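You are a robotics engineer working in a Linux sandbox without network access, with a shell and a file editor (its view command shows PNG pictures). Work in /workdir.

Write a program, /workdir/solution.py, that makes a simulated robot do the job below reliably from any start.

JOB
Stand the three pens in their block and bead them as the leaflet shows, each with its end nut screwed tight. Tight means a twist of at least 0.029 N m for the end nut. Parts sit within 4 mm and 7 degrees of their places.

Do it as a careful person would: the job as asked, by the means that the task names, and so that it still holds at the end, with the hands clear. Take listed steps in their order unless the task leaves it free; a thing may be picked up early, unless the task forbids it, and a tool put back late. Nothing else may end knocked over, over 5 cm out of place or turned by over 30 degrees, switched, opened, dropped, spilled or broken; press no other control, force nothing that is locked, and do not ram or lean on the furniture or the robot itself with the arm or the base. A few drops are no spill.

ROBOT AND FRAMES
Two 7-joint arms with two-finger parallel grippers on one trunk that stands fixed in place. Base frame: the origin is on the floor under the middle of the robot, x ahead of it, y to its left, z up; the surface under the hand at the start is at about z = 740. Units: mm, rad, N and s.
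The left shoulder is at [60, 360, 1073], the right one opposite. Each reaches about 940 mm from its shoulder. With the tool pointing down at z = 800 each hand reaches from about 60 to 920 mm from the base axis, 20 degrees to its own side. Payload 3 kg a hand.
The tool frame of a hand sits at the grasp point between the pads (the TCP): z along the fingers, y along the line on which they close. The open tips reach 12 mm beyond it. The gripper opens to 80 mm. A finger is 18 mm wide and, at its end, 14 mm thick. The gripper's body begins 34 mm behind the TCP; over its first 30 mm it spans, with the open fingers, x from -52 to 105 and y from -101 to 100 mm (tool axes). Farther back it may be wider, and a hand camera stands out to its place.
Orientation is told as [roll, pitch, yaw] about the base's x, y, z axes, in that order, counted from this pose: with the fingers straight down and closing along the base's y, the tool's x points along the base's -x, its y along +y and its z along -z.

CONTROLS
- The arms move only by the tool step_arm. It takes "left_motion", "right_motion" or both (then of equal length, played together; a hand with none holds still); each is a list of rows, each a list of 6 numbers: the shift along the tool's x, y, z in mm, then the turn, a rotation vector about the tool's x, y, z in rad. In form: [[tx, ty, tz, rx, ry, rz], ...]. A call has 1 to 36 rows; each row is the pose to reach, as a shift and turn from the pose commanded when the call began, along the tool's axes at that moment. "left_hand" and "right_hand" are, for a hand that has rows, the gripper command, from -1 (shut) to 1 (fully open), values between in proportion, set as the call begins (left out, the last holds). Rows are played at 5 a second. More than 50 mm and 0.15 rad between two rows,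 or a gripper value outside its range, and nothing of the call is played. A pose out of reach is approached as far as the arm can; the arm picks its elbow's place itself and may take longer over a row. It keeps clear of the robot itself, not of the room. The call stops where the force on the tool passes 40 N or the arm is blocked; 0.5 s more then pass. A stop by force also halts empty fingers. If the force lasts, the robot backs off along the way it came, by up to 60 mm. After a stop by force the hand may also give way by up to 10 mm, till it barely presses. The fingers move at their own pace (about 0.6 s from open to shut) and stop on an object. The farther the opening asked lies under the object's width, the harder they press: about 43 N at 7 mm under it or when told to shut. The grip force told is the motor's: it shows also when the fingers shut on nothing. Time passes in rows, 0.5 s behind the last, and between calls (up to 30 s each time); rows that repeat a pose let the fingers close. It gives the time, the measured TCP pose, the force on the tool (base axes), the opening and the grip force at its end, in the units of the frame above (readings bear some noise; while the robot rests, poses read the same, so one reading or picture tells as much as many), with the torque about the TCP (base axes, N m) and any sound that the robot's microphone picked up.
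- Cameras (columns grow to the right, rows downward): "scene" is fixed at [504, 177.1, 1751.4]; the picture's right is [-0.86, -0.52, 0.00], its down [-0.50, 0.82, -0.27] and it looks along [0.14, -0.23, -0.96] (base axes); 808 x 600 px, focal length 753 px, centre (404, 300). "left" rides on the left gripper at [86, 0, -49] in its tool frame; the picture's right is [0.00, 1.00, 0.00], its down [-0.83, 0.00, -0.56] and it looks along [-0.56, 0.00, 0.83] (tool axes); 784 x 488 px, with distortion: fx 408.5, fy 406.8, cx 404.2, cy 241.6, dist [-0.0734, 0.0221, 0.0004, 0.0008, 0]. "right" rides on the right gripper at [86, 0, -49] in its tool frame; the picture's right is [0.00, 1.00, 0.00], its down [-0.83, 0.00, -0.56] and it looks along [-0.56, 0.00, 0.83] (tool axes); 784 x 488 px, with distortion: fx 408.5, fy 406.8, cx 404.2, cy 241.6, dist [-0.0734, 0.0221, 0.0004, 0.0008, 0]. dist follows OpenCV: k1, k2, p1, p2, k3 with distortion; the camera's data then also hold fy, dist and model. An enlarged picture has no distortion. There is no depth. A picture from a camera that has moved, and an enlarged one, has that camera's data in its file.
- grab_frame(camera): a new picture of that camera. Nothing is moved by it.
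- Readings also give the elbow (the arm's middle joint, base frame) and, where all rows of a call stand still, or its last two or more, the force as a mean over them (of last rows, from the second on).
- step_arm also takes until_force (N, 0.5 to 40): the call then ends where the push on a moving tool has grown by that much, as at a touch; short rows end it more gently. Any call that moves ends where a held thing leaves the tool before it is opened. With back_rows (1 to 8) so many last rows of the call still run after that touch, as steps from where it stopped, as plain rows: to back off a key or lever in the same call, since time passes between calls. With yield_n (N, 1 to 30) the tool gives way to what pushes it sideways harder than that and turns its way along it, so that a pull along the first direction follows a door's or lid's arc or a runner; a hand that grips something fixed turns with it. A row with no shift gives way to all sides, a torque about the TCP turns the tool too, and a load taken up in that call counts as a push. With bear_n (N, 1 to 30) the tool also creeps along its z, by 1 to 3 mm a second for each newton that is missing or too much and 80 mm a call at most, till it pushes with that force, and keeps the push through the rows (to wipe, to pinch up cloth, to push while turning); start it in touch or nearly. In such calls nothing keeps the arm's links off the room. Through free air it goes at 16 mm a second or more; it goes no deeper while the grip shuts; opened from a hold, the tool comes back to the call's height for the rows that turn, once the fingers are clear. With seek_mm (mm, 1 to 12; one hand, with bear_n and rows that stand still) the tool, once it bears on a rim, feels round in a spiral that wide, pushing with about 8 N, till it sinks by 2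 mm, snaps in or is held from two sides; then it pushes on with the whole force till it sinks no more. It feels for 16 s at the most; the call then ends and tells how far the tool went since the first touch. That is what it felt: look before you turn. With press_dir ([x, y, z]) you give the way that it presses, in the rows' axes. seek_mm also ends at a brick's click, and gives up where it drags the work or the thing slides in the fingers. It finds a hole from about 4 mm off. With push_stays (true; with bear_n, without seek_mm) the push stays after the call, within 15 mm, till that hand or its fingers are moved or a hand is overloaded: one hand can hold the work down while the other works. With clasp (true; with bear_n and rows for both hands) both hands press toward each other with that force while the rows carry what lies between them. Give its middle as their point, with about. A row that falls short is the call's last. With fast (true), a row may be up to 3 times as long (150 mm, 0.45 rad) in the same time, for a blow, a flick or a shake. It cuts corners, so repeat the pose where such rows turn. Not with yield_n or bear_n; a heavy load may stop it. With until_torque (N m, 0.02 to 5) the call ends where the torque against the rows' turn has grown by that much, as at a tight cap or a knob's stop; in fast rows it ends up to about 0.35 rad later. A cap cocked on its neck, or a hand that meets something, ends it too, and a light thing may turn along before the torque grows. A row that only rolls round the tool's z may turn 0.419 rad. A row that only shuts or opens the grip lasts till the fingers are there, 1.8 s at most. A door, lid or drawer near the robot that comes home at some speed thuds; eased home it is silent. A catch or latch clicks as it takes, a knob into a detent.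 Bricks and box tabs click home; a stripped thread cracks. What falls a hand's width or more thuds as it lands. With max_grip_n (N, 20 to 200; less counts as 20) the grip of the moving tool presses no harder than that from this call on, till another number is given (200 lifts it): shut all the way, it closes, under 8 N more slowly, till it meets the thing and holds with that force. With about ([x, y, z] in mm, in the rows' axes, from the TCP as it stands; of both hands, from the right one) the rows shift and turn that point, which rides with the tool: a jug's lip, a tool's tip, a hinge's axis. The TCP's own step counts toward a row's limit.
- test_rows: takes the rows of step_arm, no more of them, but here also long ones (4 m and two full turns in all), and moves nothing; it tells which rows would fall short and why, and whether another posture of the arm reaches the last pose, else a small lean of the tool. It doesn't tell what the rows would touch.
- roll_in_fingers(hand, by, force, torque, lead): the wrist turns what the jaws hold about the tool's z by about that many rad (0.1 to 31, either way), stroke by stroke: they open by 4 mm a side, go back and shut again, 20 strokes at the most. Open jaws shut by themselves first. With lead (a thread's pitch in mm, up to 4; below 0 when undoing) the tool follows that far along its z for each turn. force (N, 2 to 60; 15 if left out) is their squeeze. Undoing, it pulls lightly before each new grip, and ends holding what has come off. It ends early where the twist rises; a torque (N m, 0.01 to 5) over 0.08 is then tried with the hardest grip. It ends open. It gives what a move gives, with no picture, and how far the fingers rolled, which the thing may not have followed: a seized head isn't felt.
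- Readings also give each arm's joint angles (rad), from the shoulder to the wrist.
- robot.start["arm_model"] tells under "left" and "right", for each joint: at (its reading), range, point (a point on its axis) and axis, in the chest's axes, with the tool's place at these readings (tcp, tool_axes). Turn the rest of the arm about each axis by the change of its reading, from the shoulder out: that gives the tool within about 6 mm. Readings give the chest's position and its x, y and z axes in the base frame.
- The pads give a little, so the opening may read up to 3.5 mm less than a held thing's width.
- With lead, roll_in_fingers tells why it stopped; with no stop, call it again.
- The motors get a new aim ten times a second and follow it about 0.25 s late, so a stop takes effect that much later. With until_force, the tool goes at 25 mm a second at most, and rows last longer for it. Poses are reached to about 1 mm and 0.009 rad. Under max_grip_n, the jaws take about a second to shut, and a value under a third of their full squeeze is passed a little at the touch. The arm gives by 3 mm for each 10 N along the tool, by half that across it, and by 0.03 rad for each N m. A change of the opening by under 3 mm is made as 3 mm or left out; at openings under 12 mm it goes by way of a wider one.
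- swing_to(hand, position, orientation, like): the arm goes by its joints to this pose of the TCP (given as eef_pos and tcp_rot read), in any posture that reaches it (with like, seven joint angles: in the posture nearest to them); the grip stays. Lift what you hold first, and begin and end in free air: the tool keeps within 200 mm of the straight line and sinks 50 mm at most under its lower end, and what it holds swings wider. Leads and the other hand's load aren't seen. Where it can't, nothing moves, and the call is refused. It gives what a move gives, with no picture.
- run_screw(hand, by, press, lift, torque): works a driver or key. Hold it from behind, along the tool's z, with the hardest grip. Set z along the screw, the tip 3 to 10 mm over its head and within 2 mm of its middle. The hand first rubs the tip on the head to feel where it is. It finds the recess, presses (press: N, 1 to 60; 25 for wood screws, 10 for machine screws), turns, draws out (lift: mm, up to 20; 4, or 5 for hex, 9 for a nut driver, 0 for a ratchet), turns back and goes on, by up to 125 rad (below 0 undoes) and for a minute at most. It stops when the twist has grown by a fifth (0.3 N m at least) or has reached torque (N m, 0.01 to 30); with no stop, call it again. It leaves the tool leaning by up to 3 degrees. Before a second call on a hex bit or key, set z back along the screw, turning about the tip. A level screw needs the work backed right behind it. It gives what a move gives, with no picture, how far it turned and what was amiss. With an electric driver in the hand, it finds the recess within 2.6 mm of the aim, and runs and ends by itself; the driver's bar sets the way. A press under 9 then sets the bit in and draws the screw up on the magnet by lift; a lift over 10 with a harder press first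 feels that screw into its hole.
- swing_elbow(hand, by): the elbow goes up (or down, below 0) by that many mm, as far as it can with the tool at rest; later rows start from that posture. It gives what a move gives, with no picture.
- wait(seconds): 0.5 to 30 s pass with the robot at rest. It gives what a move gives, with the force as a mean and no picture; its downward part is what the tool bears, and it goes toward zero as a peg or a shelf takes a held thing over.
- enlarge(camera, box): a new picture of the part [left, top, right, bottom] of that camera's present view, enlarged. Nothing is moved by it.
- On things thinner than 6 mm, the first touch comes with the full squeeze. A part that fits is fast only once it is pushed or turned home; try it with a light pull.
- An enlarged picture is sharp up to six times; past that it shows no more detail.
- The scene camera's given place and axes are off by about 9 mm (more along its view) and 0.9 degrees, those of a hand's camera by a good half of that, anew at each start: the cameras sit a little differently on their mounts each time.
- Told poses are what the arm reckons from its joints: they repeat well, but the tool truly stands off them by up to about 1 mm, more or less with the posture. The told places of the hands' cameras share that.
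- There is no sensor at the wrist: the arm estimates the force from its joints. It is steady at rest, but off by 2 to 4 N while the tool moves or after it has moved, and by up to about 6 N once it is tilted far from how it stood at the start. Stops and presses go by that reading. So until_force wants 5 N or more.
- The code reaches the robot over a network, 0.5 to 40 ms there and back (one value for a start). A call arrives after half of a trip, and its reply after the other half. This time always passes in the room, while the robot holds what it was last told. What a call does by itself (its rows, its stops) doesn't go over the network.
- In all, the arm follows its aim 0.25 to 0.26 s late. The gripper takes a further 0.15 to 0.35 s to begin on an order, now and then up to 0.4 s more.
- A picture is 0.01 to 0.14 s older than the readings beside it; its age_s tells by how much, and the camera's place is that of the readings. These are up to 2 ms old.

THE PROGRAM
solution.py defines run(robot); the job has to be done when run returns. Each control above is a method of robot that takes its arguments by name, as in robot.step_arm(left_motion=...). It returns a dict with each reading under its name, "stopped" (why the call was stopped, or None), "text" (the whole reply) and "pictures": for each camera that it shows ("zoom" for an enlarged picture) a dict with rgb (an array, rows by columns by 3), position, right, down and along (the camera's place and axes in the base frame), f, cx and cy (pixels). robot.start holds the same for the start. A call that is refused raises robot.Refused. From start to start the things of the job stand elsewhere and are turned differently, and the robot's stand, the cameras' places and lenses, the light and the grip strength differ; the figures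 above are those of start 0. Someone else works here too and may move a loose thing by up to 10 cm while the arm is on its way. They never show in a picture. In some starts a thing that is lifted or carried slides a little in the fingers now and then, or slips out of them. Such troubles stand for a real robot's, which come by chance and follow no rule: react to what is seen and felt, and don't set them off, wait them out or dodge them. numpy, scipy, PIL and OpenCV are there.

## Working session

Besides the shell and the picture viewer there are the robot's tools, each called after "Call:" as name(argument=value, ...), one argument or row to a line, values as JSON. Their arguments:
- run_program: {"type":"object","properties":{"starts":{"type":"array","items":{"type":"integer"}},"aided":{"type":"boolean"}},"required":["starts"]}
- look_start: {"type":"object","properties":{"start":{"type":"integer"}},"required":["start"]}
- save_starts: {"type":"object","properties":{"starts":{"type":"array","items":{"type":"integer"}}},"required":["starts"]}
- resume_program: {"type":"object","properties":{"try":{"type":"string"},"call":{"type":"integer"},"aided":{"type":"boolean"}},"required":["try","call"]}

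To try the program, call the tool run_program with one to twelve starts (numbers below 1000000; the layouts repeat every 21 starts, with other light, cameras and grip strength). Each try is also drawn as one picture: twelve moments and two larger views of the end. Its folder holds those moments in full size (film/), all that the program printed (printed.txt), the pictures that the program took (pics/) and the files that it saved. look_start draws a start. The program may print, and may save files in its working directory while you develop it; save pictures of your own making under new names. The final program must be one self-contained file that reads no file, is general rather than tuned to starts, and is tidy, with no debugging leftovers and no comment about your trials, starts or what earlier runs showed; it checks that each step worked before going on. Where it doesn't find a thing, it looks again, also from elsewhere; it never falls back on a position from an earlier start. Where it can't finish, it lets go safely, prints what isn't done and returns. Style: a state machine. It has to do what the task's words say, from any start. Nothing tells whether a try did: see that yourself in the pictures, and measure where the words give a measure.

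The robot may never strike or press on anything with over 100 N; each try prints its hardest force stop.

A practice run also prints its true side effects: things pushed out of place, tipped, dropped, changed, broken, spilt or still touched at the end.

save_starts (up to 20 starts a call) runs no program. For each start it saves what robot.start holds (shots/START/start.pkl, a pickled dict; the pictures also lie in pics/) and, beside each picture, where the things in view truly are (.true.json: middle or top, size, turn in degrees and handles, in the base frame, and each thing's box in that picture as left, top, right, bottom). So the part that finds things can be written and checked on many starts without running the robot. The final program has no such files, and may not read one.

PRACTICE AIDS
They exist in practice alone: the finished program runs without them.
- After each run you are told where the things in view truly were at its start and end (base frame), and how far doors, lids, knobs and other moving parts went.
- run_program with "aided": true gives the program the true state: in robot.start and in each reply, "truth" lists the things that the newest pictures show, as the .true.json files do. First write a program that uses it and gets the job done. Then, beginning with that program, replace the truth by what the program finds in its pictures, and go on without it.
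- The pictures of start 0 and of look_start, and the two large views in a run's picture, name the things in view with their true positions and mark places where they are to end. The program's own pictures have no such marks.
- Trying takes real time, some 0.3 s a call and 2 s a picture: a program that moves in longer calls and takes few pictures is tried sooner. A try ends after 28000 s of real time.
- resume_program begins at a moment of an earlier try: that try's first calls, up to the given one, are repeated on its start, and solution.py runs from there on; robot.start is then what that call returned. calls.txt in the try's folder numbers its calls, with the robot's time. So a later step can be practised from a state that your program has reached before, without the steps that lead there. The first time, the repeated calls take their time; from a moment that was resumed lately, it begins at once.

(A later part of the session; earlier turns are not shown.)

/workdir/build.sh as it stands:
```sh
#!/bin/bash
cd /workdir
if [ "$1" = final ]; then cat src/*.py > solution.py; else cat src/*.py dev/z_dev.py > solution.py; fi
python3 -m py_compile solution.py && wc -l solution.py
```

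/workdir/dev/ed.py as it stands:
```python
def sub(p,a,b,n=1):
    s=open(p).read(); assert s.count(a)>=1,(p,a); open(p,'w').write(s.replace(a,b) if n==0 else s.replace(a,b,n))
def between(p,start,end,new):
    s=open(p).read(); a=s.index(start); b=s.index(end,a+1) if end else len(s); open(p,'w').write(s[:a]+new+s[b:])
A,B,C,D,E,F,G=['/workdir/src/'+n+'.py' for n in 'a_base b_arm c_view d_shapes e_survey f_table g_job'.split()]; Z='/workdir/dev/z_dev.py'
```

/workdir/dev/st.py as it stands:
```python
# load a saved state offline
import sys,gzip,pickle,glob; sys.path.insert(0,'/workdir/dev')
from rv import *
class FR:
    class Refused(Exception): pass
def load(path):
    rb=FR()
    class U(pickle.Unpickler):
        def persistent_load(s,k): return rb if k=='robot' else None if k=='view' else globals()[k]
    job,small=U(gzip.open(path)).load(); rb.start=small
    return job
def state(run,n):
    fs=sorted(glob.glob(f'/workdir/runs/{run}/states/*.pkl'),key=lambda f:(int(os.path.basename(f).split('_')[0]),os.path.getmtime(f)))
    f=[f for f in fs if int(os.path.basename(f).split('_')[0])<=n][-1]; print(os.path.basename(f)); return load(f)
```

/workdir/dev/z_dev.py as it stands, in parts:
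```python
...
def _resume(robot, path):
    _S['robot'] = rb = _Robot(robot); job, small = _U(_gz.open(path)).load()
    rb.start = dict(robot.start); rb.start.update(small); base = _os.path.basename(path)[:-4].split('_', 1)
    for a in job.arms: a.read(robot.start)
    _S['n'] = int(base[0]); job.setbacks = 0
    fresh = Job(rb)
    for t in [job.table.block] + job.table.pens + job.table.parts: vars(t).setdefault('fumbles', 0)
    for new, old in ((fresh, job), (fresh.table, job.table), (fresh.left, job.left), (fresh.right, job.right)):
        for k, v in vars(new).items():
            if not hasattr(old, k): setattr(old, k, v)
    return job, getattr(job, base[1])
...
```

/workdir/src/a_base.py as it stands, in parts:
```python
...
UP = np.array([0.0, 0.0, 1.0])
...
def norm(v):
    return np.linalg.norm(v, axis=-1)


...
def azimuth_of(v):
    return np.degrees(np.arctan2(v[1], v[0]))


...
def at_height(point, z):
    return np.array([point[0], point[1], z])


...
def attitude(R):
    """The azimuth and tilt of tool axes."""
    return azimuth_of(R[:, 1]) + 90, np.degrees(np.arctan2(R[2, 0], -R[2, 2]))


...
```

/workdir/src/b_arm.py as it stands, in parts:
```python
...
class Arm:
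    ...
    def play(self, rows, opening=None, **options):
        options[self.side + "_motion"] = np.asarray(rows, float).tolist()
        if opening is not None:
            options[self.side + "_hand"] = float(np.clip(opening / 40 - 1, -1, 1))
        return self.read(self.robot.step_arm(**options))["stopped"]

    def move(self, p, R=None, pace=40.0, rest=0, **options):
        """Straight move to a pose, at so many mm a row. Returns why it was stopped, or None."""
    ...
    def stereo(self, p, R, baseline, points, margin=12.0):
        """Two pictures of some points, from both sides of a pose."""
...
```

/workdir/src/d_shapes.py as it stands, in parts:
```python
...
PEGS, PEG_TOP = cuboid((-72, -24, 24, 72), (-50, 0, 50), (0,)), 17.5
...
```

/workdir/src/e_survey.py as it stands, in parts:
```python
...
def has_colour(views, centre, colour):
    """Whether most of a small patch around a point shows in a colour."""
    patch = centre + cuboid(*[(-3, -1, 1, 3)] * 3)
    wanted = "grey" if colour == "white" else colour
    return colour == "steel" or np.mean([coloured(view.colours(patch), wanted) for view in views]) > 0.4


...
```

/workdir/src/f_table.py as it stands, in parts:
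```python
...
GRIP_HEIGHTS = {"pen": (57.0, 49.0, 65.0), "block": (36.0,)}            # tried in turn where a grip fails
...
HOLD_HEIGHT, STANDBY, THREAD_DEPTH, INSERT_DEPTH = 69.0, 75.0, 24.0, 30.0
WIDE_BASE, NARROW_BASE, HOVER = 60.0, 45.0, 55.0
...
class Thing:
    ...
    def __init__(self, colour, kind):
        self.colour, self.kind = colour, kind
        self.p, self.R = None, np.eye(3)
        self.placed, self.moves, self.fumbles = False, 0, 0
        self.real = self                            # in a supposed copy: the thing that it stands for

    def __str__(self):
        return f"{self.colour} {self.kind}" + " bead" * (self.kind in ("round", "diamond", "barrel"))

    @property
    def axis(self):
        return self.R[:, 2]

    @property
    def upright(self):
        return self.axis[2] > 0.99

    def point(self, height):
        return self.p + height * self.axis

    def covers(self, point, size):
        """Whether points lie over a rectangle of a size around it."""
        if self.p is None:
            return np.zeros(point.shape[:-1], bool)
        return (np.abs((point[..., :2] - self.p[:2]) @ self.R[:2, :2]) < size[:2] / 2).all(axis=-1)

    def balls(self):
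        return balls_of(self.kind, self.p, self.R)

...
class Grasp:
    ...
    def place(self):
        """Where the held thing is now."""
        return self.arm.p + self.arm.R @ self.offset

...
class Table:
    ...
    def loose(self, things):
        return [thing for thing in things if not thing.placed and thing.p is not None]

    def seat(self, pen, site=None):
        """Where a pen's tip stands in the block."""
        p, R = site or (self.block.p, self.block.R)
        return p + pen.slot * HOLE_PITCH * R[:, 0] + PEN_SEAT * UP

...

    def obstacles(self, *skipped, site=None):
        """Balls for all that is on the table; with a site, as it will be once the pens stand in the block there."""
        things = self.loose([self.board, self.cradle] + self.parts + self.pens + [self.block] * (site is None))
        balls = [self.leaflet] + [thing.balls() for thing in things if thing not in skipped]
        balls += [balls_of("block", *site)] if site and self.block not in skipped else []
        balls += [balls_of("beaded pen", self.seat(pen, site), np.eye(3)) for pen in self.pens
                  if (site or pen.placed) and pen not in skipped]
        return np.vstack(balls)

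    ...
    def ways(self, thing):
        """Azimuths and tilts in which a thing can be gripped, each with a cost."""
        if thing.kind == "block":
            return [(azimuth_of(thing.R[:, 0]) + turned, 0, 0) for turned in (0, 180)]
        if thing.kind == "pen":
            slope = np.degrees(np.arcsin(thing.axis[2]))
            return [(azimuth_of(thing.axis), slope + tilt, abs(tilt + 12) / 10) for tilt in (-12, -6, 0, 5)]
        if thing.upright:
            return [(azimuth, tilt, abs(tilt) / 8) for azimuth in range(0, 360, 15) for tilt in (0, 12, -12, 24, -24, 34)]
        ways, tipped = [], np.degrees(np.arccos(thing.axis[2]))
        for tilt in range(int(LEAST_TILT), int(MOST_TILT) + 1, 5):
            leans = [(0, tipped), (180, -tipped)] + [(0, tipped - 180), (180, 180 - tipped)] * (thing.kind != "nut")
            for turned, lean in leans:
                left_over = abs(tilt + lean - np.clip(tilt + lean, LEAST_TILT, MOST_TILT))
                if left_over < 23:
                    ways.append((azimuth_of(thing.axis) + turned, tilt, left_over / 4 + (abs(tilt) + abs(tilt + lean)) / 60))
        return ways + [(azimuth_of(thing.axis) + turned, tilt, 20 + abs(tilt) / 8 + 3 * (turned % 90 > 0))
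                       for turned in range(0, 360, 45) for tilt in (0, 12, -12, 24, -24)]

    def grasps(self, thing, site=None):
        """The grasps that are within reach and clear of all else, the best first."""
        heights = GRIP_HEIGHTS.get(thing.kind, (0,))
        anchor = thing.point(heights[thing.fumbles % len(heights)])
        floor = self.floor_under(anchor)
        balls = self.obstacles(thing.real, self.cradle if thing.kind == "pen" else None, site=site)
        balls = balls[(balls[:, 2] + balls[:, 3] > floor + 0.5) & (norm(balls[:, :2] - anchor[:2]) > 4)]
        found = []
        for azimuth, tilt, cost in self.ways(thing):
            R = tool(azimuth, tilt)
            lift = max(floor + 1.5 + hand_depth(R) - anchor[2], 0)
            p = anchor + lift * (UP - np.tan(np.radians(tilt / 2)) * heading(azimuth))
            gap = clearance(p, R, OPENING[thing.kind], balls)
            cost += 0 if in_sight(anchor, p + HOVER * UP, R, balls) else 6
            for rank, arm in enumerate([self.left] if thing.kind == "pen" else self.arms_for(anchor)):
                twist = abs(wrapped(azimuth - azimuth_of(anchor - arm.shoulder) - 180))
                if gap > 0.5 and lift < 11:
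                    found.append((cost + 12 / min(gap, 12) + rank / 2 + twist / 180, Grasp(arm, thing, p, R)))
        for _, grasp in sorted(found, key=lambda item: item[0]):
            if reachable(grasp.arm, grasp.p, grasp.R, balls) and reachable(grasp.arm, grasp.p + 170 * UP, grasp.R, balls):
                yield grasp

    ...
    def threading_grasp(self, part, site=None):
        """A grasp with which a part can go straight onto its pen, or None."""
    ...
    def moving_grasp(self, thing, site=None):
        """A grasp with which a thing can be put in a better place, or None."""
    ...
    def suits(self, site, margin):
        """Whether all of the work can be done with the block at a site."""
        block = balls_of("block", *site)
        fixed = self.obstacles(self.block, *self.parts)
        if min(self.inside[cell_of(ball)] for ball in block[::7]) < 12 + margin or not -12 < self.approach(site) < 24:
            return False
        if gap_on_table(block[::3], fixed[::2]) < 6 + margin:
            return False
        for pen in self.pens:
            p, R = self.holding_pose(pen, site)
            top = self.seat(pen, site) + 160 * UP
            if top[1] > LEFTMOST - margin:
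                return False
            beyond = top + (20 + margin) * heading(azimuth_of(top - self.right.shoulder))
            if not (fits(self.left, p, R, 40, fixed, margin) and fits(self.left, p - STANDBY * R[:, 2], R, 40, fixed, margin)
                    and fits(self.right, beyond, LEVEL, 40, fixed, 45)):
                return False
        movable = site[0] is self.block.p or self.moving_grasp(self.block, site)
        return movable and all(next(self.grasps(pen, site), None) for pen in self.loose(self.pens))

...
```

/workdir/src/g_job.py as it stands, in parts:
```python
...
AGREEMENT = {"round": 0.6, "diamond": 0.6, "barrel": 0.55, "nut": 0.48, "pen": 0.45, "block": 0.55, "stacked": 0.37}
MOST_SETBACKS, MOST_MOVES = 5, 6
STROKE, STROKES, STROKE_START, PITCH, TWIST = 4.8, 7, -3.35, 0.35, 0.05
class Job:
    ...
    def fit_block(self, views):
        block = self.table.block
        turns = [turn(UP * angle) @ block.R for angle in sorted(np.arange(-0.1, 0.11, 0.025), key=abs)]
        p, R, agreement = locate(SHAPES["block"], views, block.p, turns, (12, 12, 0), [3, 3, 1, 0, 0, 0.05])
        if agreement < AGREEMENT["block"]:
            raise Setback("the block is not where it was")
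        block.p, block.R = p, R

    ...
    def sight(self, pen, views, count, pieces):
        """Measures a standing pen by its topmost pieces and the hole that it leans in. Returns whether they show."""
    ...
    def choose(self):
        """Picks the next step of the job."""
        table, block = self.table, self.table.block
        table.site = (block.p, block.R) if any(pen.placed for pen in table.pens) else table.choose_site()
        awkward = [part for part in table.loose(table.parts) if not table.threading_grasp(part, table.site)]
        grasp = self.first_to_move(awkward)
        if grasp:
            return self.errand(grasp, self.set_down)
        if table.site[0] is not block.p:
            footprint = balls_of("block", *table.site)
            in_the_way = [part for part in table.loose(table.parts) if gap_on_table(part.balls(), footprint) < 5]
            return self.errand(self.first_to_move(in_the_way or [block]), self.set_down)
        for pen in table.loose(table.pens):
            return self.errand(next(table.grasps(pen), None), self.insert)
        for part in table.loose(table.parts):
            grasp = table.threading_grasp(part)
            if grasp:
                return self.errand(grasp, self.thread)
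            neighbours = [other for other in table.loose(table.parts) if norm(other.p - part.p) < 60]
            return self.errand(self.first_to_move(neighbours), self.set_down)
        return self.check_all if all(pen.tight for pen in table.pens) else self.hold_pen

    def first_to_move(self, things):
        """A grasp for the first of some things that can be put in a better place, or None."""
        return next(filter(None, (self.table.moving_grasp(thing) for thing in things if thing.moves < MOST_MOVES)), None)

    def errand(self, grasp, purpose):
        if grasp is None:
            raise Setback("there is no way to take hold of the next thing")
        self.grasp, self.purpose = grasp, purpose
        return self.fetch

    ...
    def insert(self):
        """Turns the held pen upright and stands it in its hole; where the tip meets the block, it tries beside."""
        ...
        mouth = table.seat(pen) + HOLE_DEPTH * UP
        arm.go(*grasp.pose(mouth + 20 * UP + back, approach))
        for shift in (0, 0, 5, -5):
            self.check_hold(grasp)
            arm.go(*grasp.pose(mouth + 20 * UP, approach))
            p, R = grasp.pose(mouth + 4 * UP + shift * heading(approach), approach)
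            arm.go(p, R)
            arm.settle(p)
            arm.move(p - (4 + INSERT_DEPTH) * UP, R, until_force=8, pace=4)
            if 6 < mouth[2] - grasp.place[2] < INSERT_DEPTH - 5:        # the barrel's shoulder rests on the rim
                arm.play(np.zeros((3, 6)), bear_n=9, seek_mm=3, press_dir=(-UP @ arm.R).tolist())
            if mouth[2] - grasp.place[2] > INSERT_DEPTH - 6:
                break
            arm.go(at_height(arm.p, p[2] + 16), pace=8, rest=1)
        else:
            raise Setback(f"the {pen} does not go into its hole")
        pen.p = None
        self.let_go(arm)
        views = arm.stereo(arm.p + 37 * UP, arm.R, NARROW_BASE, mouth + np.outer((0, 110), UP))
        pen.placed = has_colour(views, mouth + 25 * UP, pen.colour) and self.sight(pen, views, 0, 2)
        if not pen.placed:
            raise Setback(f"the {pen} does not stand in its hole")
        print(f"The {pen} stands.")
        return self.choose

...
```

```bash
cd /workdir && L=runs/028_start13/dev_log.txt; head -24 $L | cut -c1-330; grep -B2 "SETBACK" $L | cut -c1-180 | head -14; grep "green round" $L | tail -3 | cut -c1-180;  grep -h "green round" runs/027_start13/dev_log.txt | grep -v "locate" | tail -4 | cut -c1-180
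```

```text
[396 0s] insert teal pen left [682.5  88.3 762.3] [-18.7  -6.1] off [-57.1   0.7   8.1]
[403 570s]   fit 2 [ 672.1 -103.3  740.3] moved [-0.1  0.9  0.4] az -82.3 share 0.76 
[403 570s]   locate 2 [ 672.1 -103.3  763.5] moved [-0.1  0.9  0.4] axis [ -0.  -0. 100.] agree 0.83 | pen block err [0.1 0.7 0.5] tilt 0
[405 572s]   locate 1 [ 612.5 -111.8  898.4] moved [-0.5  0.   0.1] axis [  0.3  -0.3 100. ] agree 0.72 | teal pen err [-0.5 -0.8 18.4] tilt 0
[411 579s]   STOP step_arm stopped in row 7 (left hand): until_force [ 669.7 -103.7  828.6]
[412 584s]   STOP step_arm stopped in row 3 (left hand): it sank and bears again, or is held from two sides; the commanded pose is now the measured one [ 670.6 -104.5  806.5]
[412 584s]   seek ["left joints allow a turn about the tool's z of: [3.142, -2.967]", 'the left tool went since the first touch: [1.0, -0.7, -22.3]', 'stopped in row 3 (left hand): it sank and bears again, or is held from two sides; the commanded pose is now the measured one'] [ 670.6 -104.5  806.5]
[418 589s]   locate 2 [ 674.6 -104.3  841.8] moved [-1.8 -0.8  0.1] axis [ 4.5 -0.2 99.9] agree 0.80 | teal pen err [ 0.6 -0.3 19.8] tilt 2
[418 589s] choose 
[418 589s] fetch black pen left [709.5 186.1 763.1] [-18.6 -11.5] off [-55.3  -0.   16.6]
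[423 601s]   locate 1 [727.3 177.8 758.5] moved [ 2.6 -3.1  0. ] axis [ 94.8 -31.8   0.9] agree 0.81 | black pen err [-0.7 -0.2 -0.5] tilt 90
[427 606s]   grip 9.5
[428 606s]   locate 1 [744.9 170.9 760. ] moved [ 1.  -1.5  2. ] axis [ 94.8 -31.9   0.2] agree 0.78 | black pen err [16.9 -7.1  1. ] tilt 90
[430 608s]   locate 1 [744.9 170.7 804.6] moved [ 0.1 -0.   1.3] axis [ 94.8 -31.8  -0.5] agree 0.70 | black pen err [16.9 -6.3  0.6] tilt 90
[430 608s] insert black pen left [711.9 183.  763.4] [-18.7 -11.4] off [-53.9   1.1  15.2]
[437 617s]   fit 2 [ 672.1 -103.6  740.4] moved [-0.1 -0.2  0.1] az -82.2 share 0.78 
[437 617s]   locate 2 [ 672.1 -103.6  763.6] moved [-0.1 -0.2  0.1] axis [  0.  -0. 100.] agree 0.74 | pen block err [0.1 0.4 0.6] tilt 0
[439 619s]   locate 1 [ 623.1 -181.3  896.4] moved [-0.6  0.5 -0.4] axis [  1.   -0.4 100. ] agree 0.75 | black pen err [-0.9 -1.3 18.4] tilt 0
[444 625s]   STOP step_arm stopped in row 8 (left hand): until_force [ 677.9 -173.3  826.7]
[445 643s]   seek ["left joints allow a turn about the tool's z of: [2.793, -2.793]", 'the left tool went since the first touch: [2.4, 5.2, -0.9]'] [ 680.3 -168.2  804.4]
[447 646s]   off left [ 605.9 -177.4  804.3] by [ 1.1  1.8 -4.5] way [-74.4  -9.2   0. ] {'pace': 20} q4 1.42 ['left_ft_force: [-1.4, 1.4, 5.7]']
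[451 649s]   locate 2 [ 683.8 -168.7  842.2] moved [2.  4.9 0.2] axis [  0.2  -0.8 100. ] agree 0.77 | black pen err [-0.2 -0.7 20.2] tilt 0
[451 649s] choose 
[451 649s] fetch white round bead right [ 777.1 -462.7  753.5] [165.   0.] off [0.  0.  2.9]
[589 821s] fetch purple barrel bead right [ 576.3 -110.9  755.1] [195. -12.] off [ 0.5 -0.   4.9]
[595 833s]   locate 1 [ 573.7 -110.6  750.2] moved [-3.   0.1  0. ] axis [ -0.  -0. 100.] agree 0.07 | purple barrel bead err [12.7  1.4  0.2] tilt 0
[595 833s] SETBACK the purple barrel bead is not where it was
--
[698 980s] fetch yellow round bead right [ 586.4 -216.5  753.5] [195.   0.] off [0.  0.  3.5]
[701 984s]   locate 1 [ 590.5 -213.8  750. ] moved [4.  2.7 0. ] axis [ -0.   0. 100.] agree -0.00 | yellow round bead err [  3.5 -80.8  -0. ] tilt 0
[701 984s] SETBACK the yellow round bead is not where it was
--
[772 1076s]   locate 1 [666.  -29.7 880.3] moved [-0.6  0.4  0.4] axis [ -1.   0. 100.] agree 0.79 | yellow round bead err [-0.  -0.7  0.3] tilt 0
[772 1076s] choose 
[772 1076s] SETBACK there is no way to take hold of the next thing
--
[811 1130s] find_parts 
[811 1130s] choose 
[127 178s]   recognise round [ 873.2 -147.5  750.1] moved [ 3.2  2.5 -2.9] axis [-22.8  93.2  28.4] agree 0.88 | green round bead err [ 0.2 -0.5  0.1] tilt 107
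[242 339s] fetch green round bead right [ 872.  -147.8  756.1] [13.7 24. ] off [-1.3 -0.   6. ]
[255 358s] set_down green round bead right [ 872.  -147.4  756.7] [13.6 23.5] off [-1.6  0.   6.5]
[341 488s]   recognise round [ 791.9 -243.1  758.2] moved [-2.1  0.9  5.2] axis [-85.1 -43.3  29.8] agree 0.83 | green round bead err [-0.1 -0.1  0.2] tilt 107
```

```bash
cd /workdir && cat > /tmp/e5.py <<'EOF'
import sys; sys.path.insert(0,'dev')
from ed import *
sub(F, """        return ways + [(azimuth_of(thing.axis) + turned, tilt, 20 + abs(tilt) / 8 + 3 * (turned % 90 > 0))
                       for turned in range(0, 360, 45) for tilt in (0, 12, -12, 24, -24)]
""", """        return ways + [(azimuth_of(thing.axis) + turned, tilt, 20 + abs(tilt) / 8 + 3 * (turned % 90 > 0) + (turned % 180 > 0))
                       for turned in range(0, 360, 15) for tilt in (0, 12, -12, 24, -24)]
""")
sub(G, """            arm.move(p - (4 + INSERT_DEPTH) * UP, R, until_force=8, pace=4)
            if 6 < mouth[2] - grasp.place[2] < INSERT_DEPTH - 5:        # the barrel's shoulder rests on the rim
                arm.play(np.zeros((3, 6)), bear_n=9, seek_mm=3, press_dir=(-UP @ arm.R).tolist())
""", """            if arm.move(p - (4 + INSERT_DEPTH) * UP, R, until_force=7, pace=4) and grasp.place[2] < mouth[2] - 6:
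                if arm.move(p - (4 + INSERT_DEPTH) * UP, R, until_force=6, pace=3):     # the barrel rests on the rim
                    arm.play(np.zeros((3, 6)), bear_n=9, seek_mm=2, press_dir=(-UP @ arm.R).tolist())
""")
sub(G, """        views = arm.stereo(arm.p + 37 * UP, arm.R, NARROW_BASE, mouth + np.outer((0, 110), UP))
        pen.placed = has_colour(views, mouth + 25 * UP, pen.colour) and self.sight(pen, views, 0, 2)
""", """        views = arm.stereo(at_height(arm.p, mouth[2] + 66), arm.R, NARROW_BASE, None)
        self.fit_block(views)
        pen.placed = has_colour(views, table.seat(pen) + 63 * UP, pen.colour) and self.sight(pen, views, 0, 2)
""")
EOF
python3 /tmp/e5.py; cat > /tmp/t.py <<'EOF'
import sys; sys.path.insert(0,'dev')
from st import *
J=state('028_start13',811); T=J.table
for part in T.loose(T.parts): print(part,part.p,part.axis,part.moves,len(list(T.grasps(part))), T.moving_grasp(part) is not None)
print(T.board.p, (PEGS@T.board.R.T+T.board.p)[:,:2].round().tolist())
EOF
python3 /tmp/t.py
```

```text
811_recover.pkl
green round bead [ 791.87 -243.1   758.18] [-0.85 -0.43  0.3 ] 1 0 False
pink diamond bead [ 728.42 -314.02  758.22] [-0.  0.  1.] 0 60 True
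steel nut [ 792.13 -306.8   756.94] [0. 0. 1.] 0 98 True
steel nut [ 796.89 -258.76  756.34] [0. 0. 1.] 0 0 False
steel nut [ 838.45 -358.56  756.43] [ 0. -0.  1.] 0 76 True
[ 794.55 -283.09  740.  ] [[838.0, -359.0], [788.0, -355.0], [738.0, -350.0], [842.0, -311.0], [792.0, -307.0], [743.0, -303.0], [846.0, -264.0], [797.0, -259.0], [747.0, -255.0], [851.0, -216.0], [801.0, -211.0], [751.0, -207.0]]
```

```bash
cd /workdir && cat > /tmp/e6.py <<'EOF'
import sys; sys.path.insert(0,'dev')
from ed import *
sub(F, "        self.placed, self.moves, self.fumbles = False, 0, 0\n", "        self.placed, self.moves, self.fumbles = False, 0, 0\n        self.leeway = 0                             # how far the fingers may nudge its neighbours to get at it\n")
sub(F, "    def obstacles(self, *skipped, site=None):", "    def obstacles(self, *skipped, site=None, leeway=0):")
sub(F, "        balls = [self.leaflet] + [thing.balls() for thing in things if thing not in skipped]\n",
       "        balls = [self.leaflet] + [thing.balls() - [0, 0, 0, leeway * isinstance(thing, Part)]\n                                  for thing in things if thing not in skipped]\n")
sub(F, """        heights = GRIP_HEIGHTS.get(thing.kind, (0,))
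        anchor = thing.point(heights[thing.fumbles % len(heights)])
""", """        anchor = thing.anchor
""")
sub(F, "self.cradle if thing.kind == \"pen\" else None, site=site)", "self.cradle if thing.kind == \"pen\" else None, site=site, leeway=thing.leeway)")
sub(F, """    def covers(self, point, size):""", """    @property
    def anchor(self):
        \"\"\"The point at which it is to be gripped.\"\"\"
        heights = GRIP_HEIGHTS.get(self.kind, (0,))
        return self.point(heights[self.fumbles % len(heights)])

    def covers(self, point, size):""")
sub(F, "        return movable and all(next(self.grasps(pen, site), None) for pen in self.loose(self.pens))",
       "        return movable and all(any(self.grasps(pen, site)) or not any(self.grasps(pen)) for pen in self.loose(self.pens))")
between(G, "        for pen in table.loose(table.pens):\n            return self.errand", "        return self.check_all if all", '''        for thing in table.loose(table.pens + table.parts):
            grasp = table.threading_grasp(thing) if isinstance(thing, Part) else next(table.grasps(thing), None)
            if grasp:
                return self.errand(grasp, self.thread if isinstance(thing, Part) else self.insert)
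            grasp = self.first_to_move([part for part in table.loose(table.parts) if norm(part.p - thing.anchor) < 48])
            if grasp is None and thing.leeway < MOST_LEEWAY:
                thing.leeway += 3
                return self.choose
            return self.errand(grasp, self.set_down)
''')
sub(G, "MOST_SETBACKS, MOST_MOVES = 5, 6", "MOST_SETBACKS, MOST_MOVES, MOST_LEEWAY = 6, 6, 9")
sub(Z, "vars(t).setdefault('fumbles', 0)", "vars(t).setdefault('fumbles', 0); vars(t).setdefault('leeway', 0)")
sub('dev/st.py', "    return job\n", "    for t in [job.table.block] + job.table.pens + job.table.parts: vars(t).setdefault('fumbles', 0); vars(t).setdefault('leeway', 0)\n    return job\n")
EOF
python3 /tmp/e6.py; ./build.sh; cat > /tmp/t.py <<'EOF'
import sys; sys.path.insert(0,'dev')
from st import *
J=state('028_start13',811); T=J.table
s=J.choose()
while s.__name__=='choose': s=s()
g=J.grasp; print(g.thing,g.thing.leeway,g.p,attitude(g.R),J.purpose.__name__)
EOF
python3 /tmp/t.py
```

```text
1770 solution.py
811_recover.pkl
green round bead 3 [ 791.87 -243.1   761.5 ] (np.float64(-63.03540157493961), np.float64(0.0)) set_down
```

```bash
cd /workdir && ls && wc -l src/* && cat build.sh && ls runs | tail -20
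```

```text
__pycache__
build.sh
dev
pics
runs
shots
solution.py
src
start0
view
   84 src/a_base.py
  227 src/b_arm.py
  172 src/c_view.py
   99 src/d_shapes.py
  102 src/e_survey.py
  419 src/f_table.py
  568 src/g_job.py
 1671 total
#!/bin/bash
cd /workdir
if [ "$1" = final ]; then cat src/*.py > solution.py; else cat src/*.py dev/z_dev.py > solution.py; fi
python3 -m py_compile solution.py && wc -l solution.py
021_start2
022_start2
023_start2
024_start2
025_start11
025_start14
025_start16
025_start19
025_start2
025_start3
026_start16
027_start10
027_start11
027_start13
027_start14
027_start16
027_start2
027_start20
027_start3
028_start13
```

```bash
cd /workdir && cat src/a_base.py src/b_arm.py
```

```text
"""Stands three pens in their block, beads them as the leaflet shows and screws their end nuts tight.

Lengths are in mm in the robot's base frame. Azimuths and tilts are in degrees, other angles in rad.
"""
import copy
import itertools

import cv2
import numpy as np
from scipy.spatial.transform import Rotation

UP = np.array([0.0, 0.0, 1.0])
TABLE = 740.0


class Setback(Exception):
    """A step did not work out; the state machine looks again and retries."""


class OutOfSight(Setback):
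    """No hand can bring its camera to look at a place."""


# ---------------------------------------------------------------------------------------------- geometry

def norm(v):
    return np.linalg.norm(v, axis=-1)


def unit(v):
    return v / norm(v)[..., None]


def turn(vector):
    """Rotation matrix of a rotation vector."""
    return cv2.Rodrigues(np.asarray(vector, float))[0]


def turn_between(first, second):
    """Rotation vector from one orientation to another, in the axes of the first."""
    return Rotation.from_matrix(first.T @ second).as_rotvec()


def heading(azimuth):
    return np.array([np.cos(np.radians(azimuth)), np.sin(np.radians(azimuth)), 0.0])


def azimuth_of(v):
    return np.degrees(np.arctan2(v[1], v[0]))


def wrapped(degrees):
    return (degrees + 180) % 360 - 180


def at_height(point, z):
    return np.array([point[0], point[1], z])


def tool(azimuth, tilt=0.0):
    """Tool axes with the camera's side toward the azimuth and the fingers leaning that way by the tilt."""
    return turn(UP * np.radians(azimuth)) @ turn([0, -np.radians(tilt), 0]) @ np.diag([1.0, -1.0, -1.0])


def attitude(R):
    """The azimuth and tilt of tool axes."""
    return azimuth_of(R[:, 1]) + 90, np.degrees(np.arctan2(R[2, 0], -R[2, 2]))


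def distance_to_line(points, start, end):
    """Distances from points to a stretch of line."""
    share = np.clip((points - start) @ (end - start) / (norm(end - start) ** 2 + 1e-9), 0, 1)
    return norm(points - start - share[..., None] * (end - start))


def spin(axis, angles):
    """Stack of rotation matrices about the y (1) or z (2) axis."""
    i, j = (axis + 1) % 3, (axis + 2) % 3
    out = np.zeros((len(angles), 3, 3))
    out[:, axis, axis] = 1
    out[:, i, i] = out[:, j, j] = np.cos(angles)
    out[:, j, i], out[:, i, j] = np.sin(angles), -np.sin(angles)
    return out


# -------------------------------------------------------------------------------------------------- arms

LEVEL = tool(180)                                   # the orientation that reads as [0, 0, 0]
UPPER_ARM = np.array([82.5, 0.0, 316.0])            # link vectors: shoulder to elbow, elbow to wrist, wrist to TCP
FOREARM = np.array([-82.5, 0.0, 384.0])
WRIST_TO_TCP = np.array([-88.0, 0.0, 207.0])
CAMERA_PLACE = np.array([86.0, 0.0, -49.0])         # nominal camera mount in the tool frame
CAMERA_AXES = unit(np.array([[0, 1, 0], [-0.827, 0, -0.562], [-0.562, 0, 0.827]])).T
MOUNT_SPREAD = np.array([6, 6, 10, 0.015, 0.015, 0.015, 0.005])
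SAFE_Z, SWING_Z = 935.0, 1020.0                     # TCP heights for straight moves and for swings over the pens


class Arm:
    """One arm: its latest readings, its postures and its moves."""

    def __init__(self, robot, side):
        model = robot.start["arm_model"][side]
        self.robot, self.side = robot, side
        self.sign = 1 if side == "left" else -1
        self.limits = np.array(model["range"])
        self.shoulder = np.add(robot.start["chest position"], model["point"][0])
        self.home = np.array([480.0, self.sign * 480.0, 1050.0])
        self.mount = np.zeros(7)                    # true camera against the told one: shift, turn and focal length
        self.gains = np.ones(3)                     # its camera's colour balance
        self.calibrated = False
        self.load = None                            # the Grasp with which it carries something
        self.shunned = []                           # poses that it failed to get to
        self.read(robot.start)

    def read(self, reply):
        self.p = np.array(reply[self.side + "_eef_pos"])
        self.R = Rotation.from_euler("xyz", reply[self.side + "_tcp_rot"]).as_matrix() @ LEVEL
        self.joints = np.array(reply[self.side + "_joint angles"])
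        self.width = reply[self.side + "_gripper_width"]
        return reply

    def postures(self, p, R):
        """All postures for a tool pose: rows of seven joint angles, the elbow and the wrist."""
        q7 = np.linspace(*self.limits[6], 160)
        r6 = R @ spin(2, self.sign * q7)
        wrist = p - r6 @ WRIST_TO_TCP
        span = wrist - self.shoulder
        upper, fore = norm(UPPER_ARM), norm(FOREARM)
        cosine = (norm(span) ** 2 - upper ** 2 - fore ** 2) / (2 * upper * fore)
        q4 = np.arccos(UPPER_ARM @ FOREARM / upper / fore) + np.arccos(np.clip(cosine, -1, 1))
        span4 = spin(1, -q4) @ UPPER_ARM + FOREARM
        span6 = np.einsum("nji,nj->ni", r6, span)
        ratio = span4[:, 2] / np.hypot(span6[:, 0], span6[:, 2])
        solvable = (np.abs(cosine) < 1) & (np.abs(ratio) < 1)
        found = []
        for flip in (1, -1):
            q6 = np.arctan2(-span6[:, 0], span6[:, 2]) + flip * np.arccos(np.clip(ratio, -1, 1))
            q6 = (q6 + np.pi / 2) % (2 * np.pi) - np.pi / 2
            span5 = np.einsum("nij,nj->ni", spin(1, q6), span6)
            q5 = np.arctan2(-span5[:, 1] * span4[:, 0], span5[:, 0] * span4[:, 0])
            r3 = r6 @ spin(1, -q6) @ spin(2, -q5) @ spin(1, -q4)
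            for lean in (1, -1):
                q1 = np.arctan2(lean * r3[:, 1, 2], lean * r3[:, 0, 2])
                q2 = lean * np.arccos(np.clip(r3[:, 2, 2], -1, 1))
                q3 = np.arctan2(lean * r3[:, 2, 1], -lean * r3[:, 2, 0])
                mirror = -self.sign
                found.append(np.c_[mirror * q1, q2, mirror * q3, q4, mirror * q5, q6, q7,
                                   self.shoulder + r3 @ UPPER_ARM, wrist][solvable])
        return np.vstack(found)

    def posture(self, p, R, near=None):
        """The easiest posture for a tool pose (or the one nearest to a given one) and its strain, or None."""
        rows = self.postures(p, R)
        room = np.minimum(rows[:, :7] - self.limits[:, 0], self.limits[:, 1] - rows[:, :7])
        room[:, 3] = np.minimum(room[:, 3], rows[:, 3] - 0.56)
        usable = (room.min(axis=1) > 0.08) & (rows[:, 9] > self.shoulder[2] - 30)
        usable &= (np.abs(rows[:, 4]) < 1.9) | (R[2, 2] > -0.5)        # the wrist flips over only for a level hand
        if not usable.any():
            return None, np.inf
        rows, room = rows[usable], room[usable]
        strain = rows[:, 2] ** 2 + 0.3 * rows[:, 4] ** 2 + (0.1 / room).sum(axis=1)
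        best = np.argmin(strain if near is None else norm(rows[:, :7] - near[:7]))
        return rows[best], strain[best]

    def links(self, p, R, posture):
        """The middle lines of the arm's thick parts, from the hand's flange to the elbow."""
        axes = R @ turn([0, 0, self.sign * posture[6]]) @ turn([0, -posture[5], 0])
        wrist, along, bulge = posture[10:13], axes[:, 2], -self.sign * 75 * axes[:, 1]
        flange = p - WRIST_TO_TCP[2] * R[:, 2]
        return [(p - 150 * R[:, 2], flange), (flange, wrist), (wrist, wrist - FOREARM[2] * along),
                (wrist, wrist + bulge), (wrist + bulge, wrist - 250 * along)]

    def play(self, rows, opening=None, **options):
        options[self.side + "_motion"] = np.asarray(rows, float).tolist()
        if opening is not None:
            options[self.side + "_hand"] = float(np.clip(opening / 40 - 1, -1, 1))
        return self.read(self.robot.step_arm(**options))["stopped"]

    def move(self, p, R=None, pace=40.0, rest=0, **options):
        """Straight move to a pose, at so many mm a row. Returns why it was stopped, or None."""
        while True:
            way = np.r_[self.R.T @ (p - self.p), np.zeros(3) if R is None else turn_between(self.R, R)]
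            count = int(max(norm(way[:3]) / pace, norm(way[3:]) / 0.14)) + 1
            shares = np.r_[np.arange(1, count + 1) / count, np.ones(rest)]
            stopped = self.play(np.outer(shares[:36], way), **options)
            if stopped or len(shares) <= 36:
                return stopped

    def is_at(self, p, R):
        return norm(self.p - p) < 4 and norm(turn_between(self.R, R)) < 0.04

    def go(self, p, R=None, **options):
        """A move through free air, which has to arrive."""
        R = self.R if R is None else R
        stopped = self.move(p, R, **options)
        if not stopped and not self.is_at(p, R):
            stopped = self.move(p, R, rest=2)
        if stopped or not self.is_at(p, R):
            self.shunned += [] if stopped and self.load else [(p, R)]
            raise Setback(f"the {self.side} arm did not get to {np.round(p)}: {stopped or 'it fell short'}")

    def settle(self, p):
        """Takes out what is left of the position error."""
        for tolerance in (0.3, 0.5, 0.9):
            if norm(self.p - p) > tolerance:
                self.go(p, rest=1)

    def grip(self, opening, **options):
        if abs(self.width - opening) > 3:
            self.play(np.zeros((2, 6)), opening, **options)

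    def roll(self, angle):
        """Turns the tool about its own z."""
        count = int(abs(angle) / 0.41) + 1
        if self.play(np.outer(np.arange(1, count + 1) / count, [0, 0, 0, 0, 0, angle])):
            raise Setback(f"the {self.side} wrist was stopped in its turn")

    def aloft(self, p, R, back=0):
        """A position at swinging height where the elbow is well bent: over p or nearer to the shoulder."""
        for nearer in range(back, back + 200, 15):
            high = at_height(p - nearer * heading(azimuth_of(p - self.shoulder)), max(p[2], SWING_Z))
            posture = self.posture(high, R)[0]
            if posture is not None and posture[3] > 1.1:
                return high
        return at_height(p, max(p[2], SWING_Z))

    def swing(self, p, R):
        """Goes to a pose by the joints. Returns False where the robot finds no way."""
        posture = self.posture(p, R)[0]
        if posture is None:
            return False
        angles = Rotation.from_matrix(R @ LEVEL.T).as_euler("xyz")
        try:
            reply = self.read(self.robot.swing_to(hand=self.side, position=p.tolist(), orientation=angles.tolist(),
                                                  like=posture[:7].tolist()))
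        except self.robot.Refused:
            return False
        if reply["stopped"]:
            raise Setback(f"the {self.side} arm was stopped in its swing: {reply['stopped']}")
        return True

    def rise(self):
        if self.p[2] < SAFE_Z - 2:
            self.go(at_height(self.p, SAFE_Z))

    def travel(self, p, R):
        """Goes up, swings by the joints and comes down on a pose."""
        goal = self.posture(p, R)[0]
        if goal is None:
            raise Setback(f"the {self.side} arm can't reach {np.round(p)}")
        self.rise()
        if np.abs(goal[:7] - self.joints).max() > 0.7:
            if self.p[2] < SWING_Z - 5:
                self.go(self.aloft(self.p, self.R))
            if not any(self.swing(self.aloft(p, R, back), R) for back in (0, 70)):
                halfway = np.array([560.0, self.sign * 200.0, SWING_Z + 30])
                self.swing(halfway, self.R)
                if not any(self.swing(place, R) for place in (halfway, self.home)):
                    raise Setback(f"the {self.side} arm finds no way to {np.round(p)}")
                self.swing(self.aloft(p, R, 30), R)
        if p[2] < SAFE_Z and norm(self.p[:2] - p[:2]) + 100 * norm(turn_between(self.R, R)) > 6:
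            self.go(at_height(p, SAFE_Z), R)
        self.go(p, R, rest=1)

    def courses(self, p, R):
        """Lists of poses that lead to a pose, turning on the way, last or first, the way the wrist has room for."""
        start, goal = at_height(self.p, p[2]), self.posture(p, R)[0]
        (azimuth, tilt), (last_azimuth, last_tilt) = attitude(self.R), attitude(R)
        about = azimuth_of(p - self.shoulder) - azimuth_of(start - self.shoulder)
        about += 0 if goal is None else self.sign * np.degrees(goal[6] - self.joints[6])
        about += wrapped(last_azimuth - azimuth - about)
        shares = np.linspace(0, 1, int(abs(about) / 70) + 2)
        turns = [tool(azimuth + share * about, tilt + share * (last_tilt - tilt)) for share in shares]
        yield [(start + share * (p - start), Q) for share, Q in zip(shares, turns)]
        yield [(start, turns[0])] + [(p, Q) for Q in turns]
        yield [(start, Q) for Q in turns] + [(p, R)]

    def park(self):
        if norm(self.p - self.home) > 20:
            self.travel(self.home, LEVEL)

    def aim(self, target, R, distance):
        """TCP position from which the camera looks straight at a target."""
        return target - R @ (CAMERA_PLACE + distance * CAMERA_AXES[:, 2])

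    def look(self, points=None, margin=12.0):
        """An undistorted picture: the whole view, or enlarged around some points."""
        size = np.array(self.robot.start["pictures"][self.side]["rgb"].shape[1::-1])
        low, high = np.zeros(2), size
        if points is not None:
            lens = self.robot.start["pictures"][self.side]
            seen = (np.atleast_2d(points) - self.p - self.R @ (CAMERA_PLACE + CAMERA_AXES @ self.mount[:3]))
            seen = seen @ self.R @ CAMERA_AXES @ turn(self.mount[3:6])
            depth = np.maximum(seen[:, 2:], 20)
            slope = seen[:, :2] / depth
            slope *= 1 + lens["dist"][0] * np.minimum(norm(slope)[:, None], 1.2) ** 2
            corners = np.r_[slope - margin / depth, slope + margin / depth] * lens["f"] + [lens["cx"], lens["cy"]]
            half = size / 2 * np.clip((np.ptp(corners, axis=0) / size).max(), 1 / 6, 1)
            middle = np.clip((corners.min(axis=0) + corners.max(axis=0)) / 2, half, size - half)
            low, high = middle - half, middle + half
        reply = self.robot.enlarge(camera=self.side, box=[int(v) for v in (*low, *high)])
        return View(reply["pictures"]["zoom"], self)

    def stereo(self, p, R, baseline, points, margin=12.0):
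        """Two pictures of some points, from both sides of a pose."""
        views = []
        for side in (-1, 1):
            if norm(self.p - p - side * baseline * R[:, 1]) > 3:
                self.go(p + side * baseline * R[:, 1], R, rest=1)
            views.append(self.look(points, margin))
        return views
```

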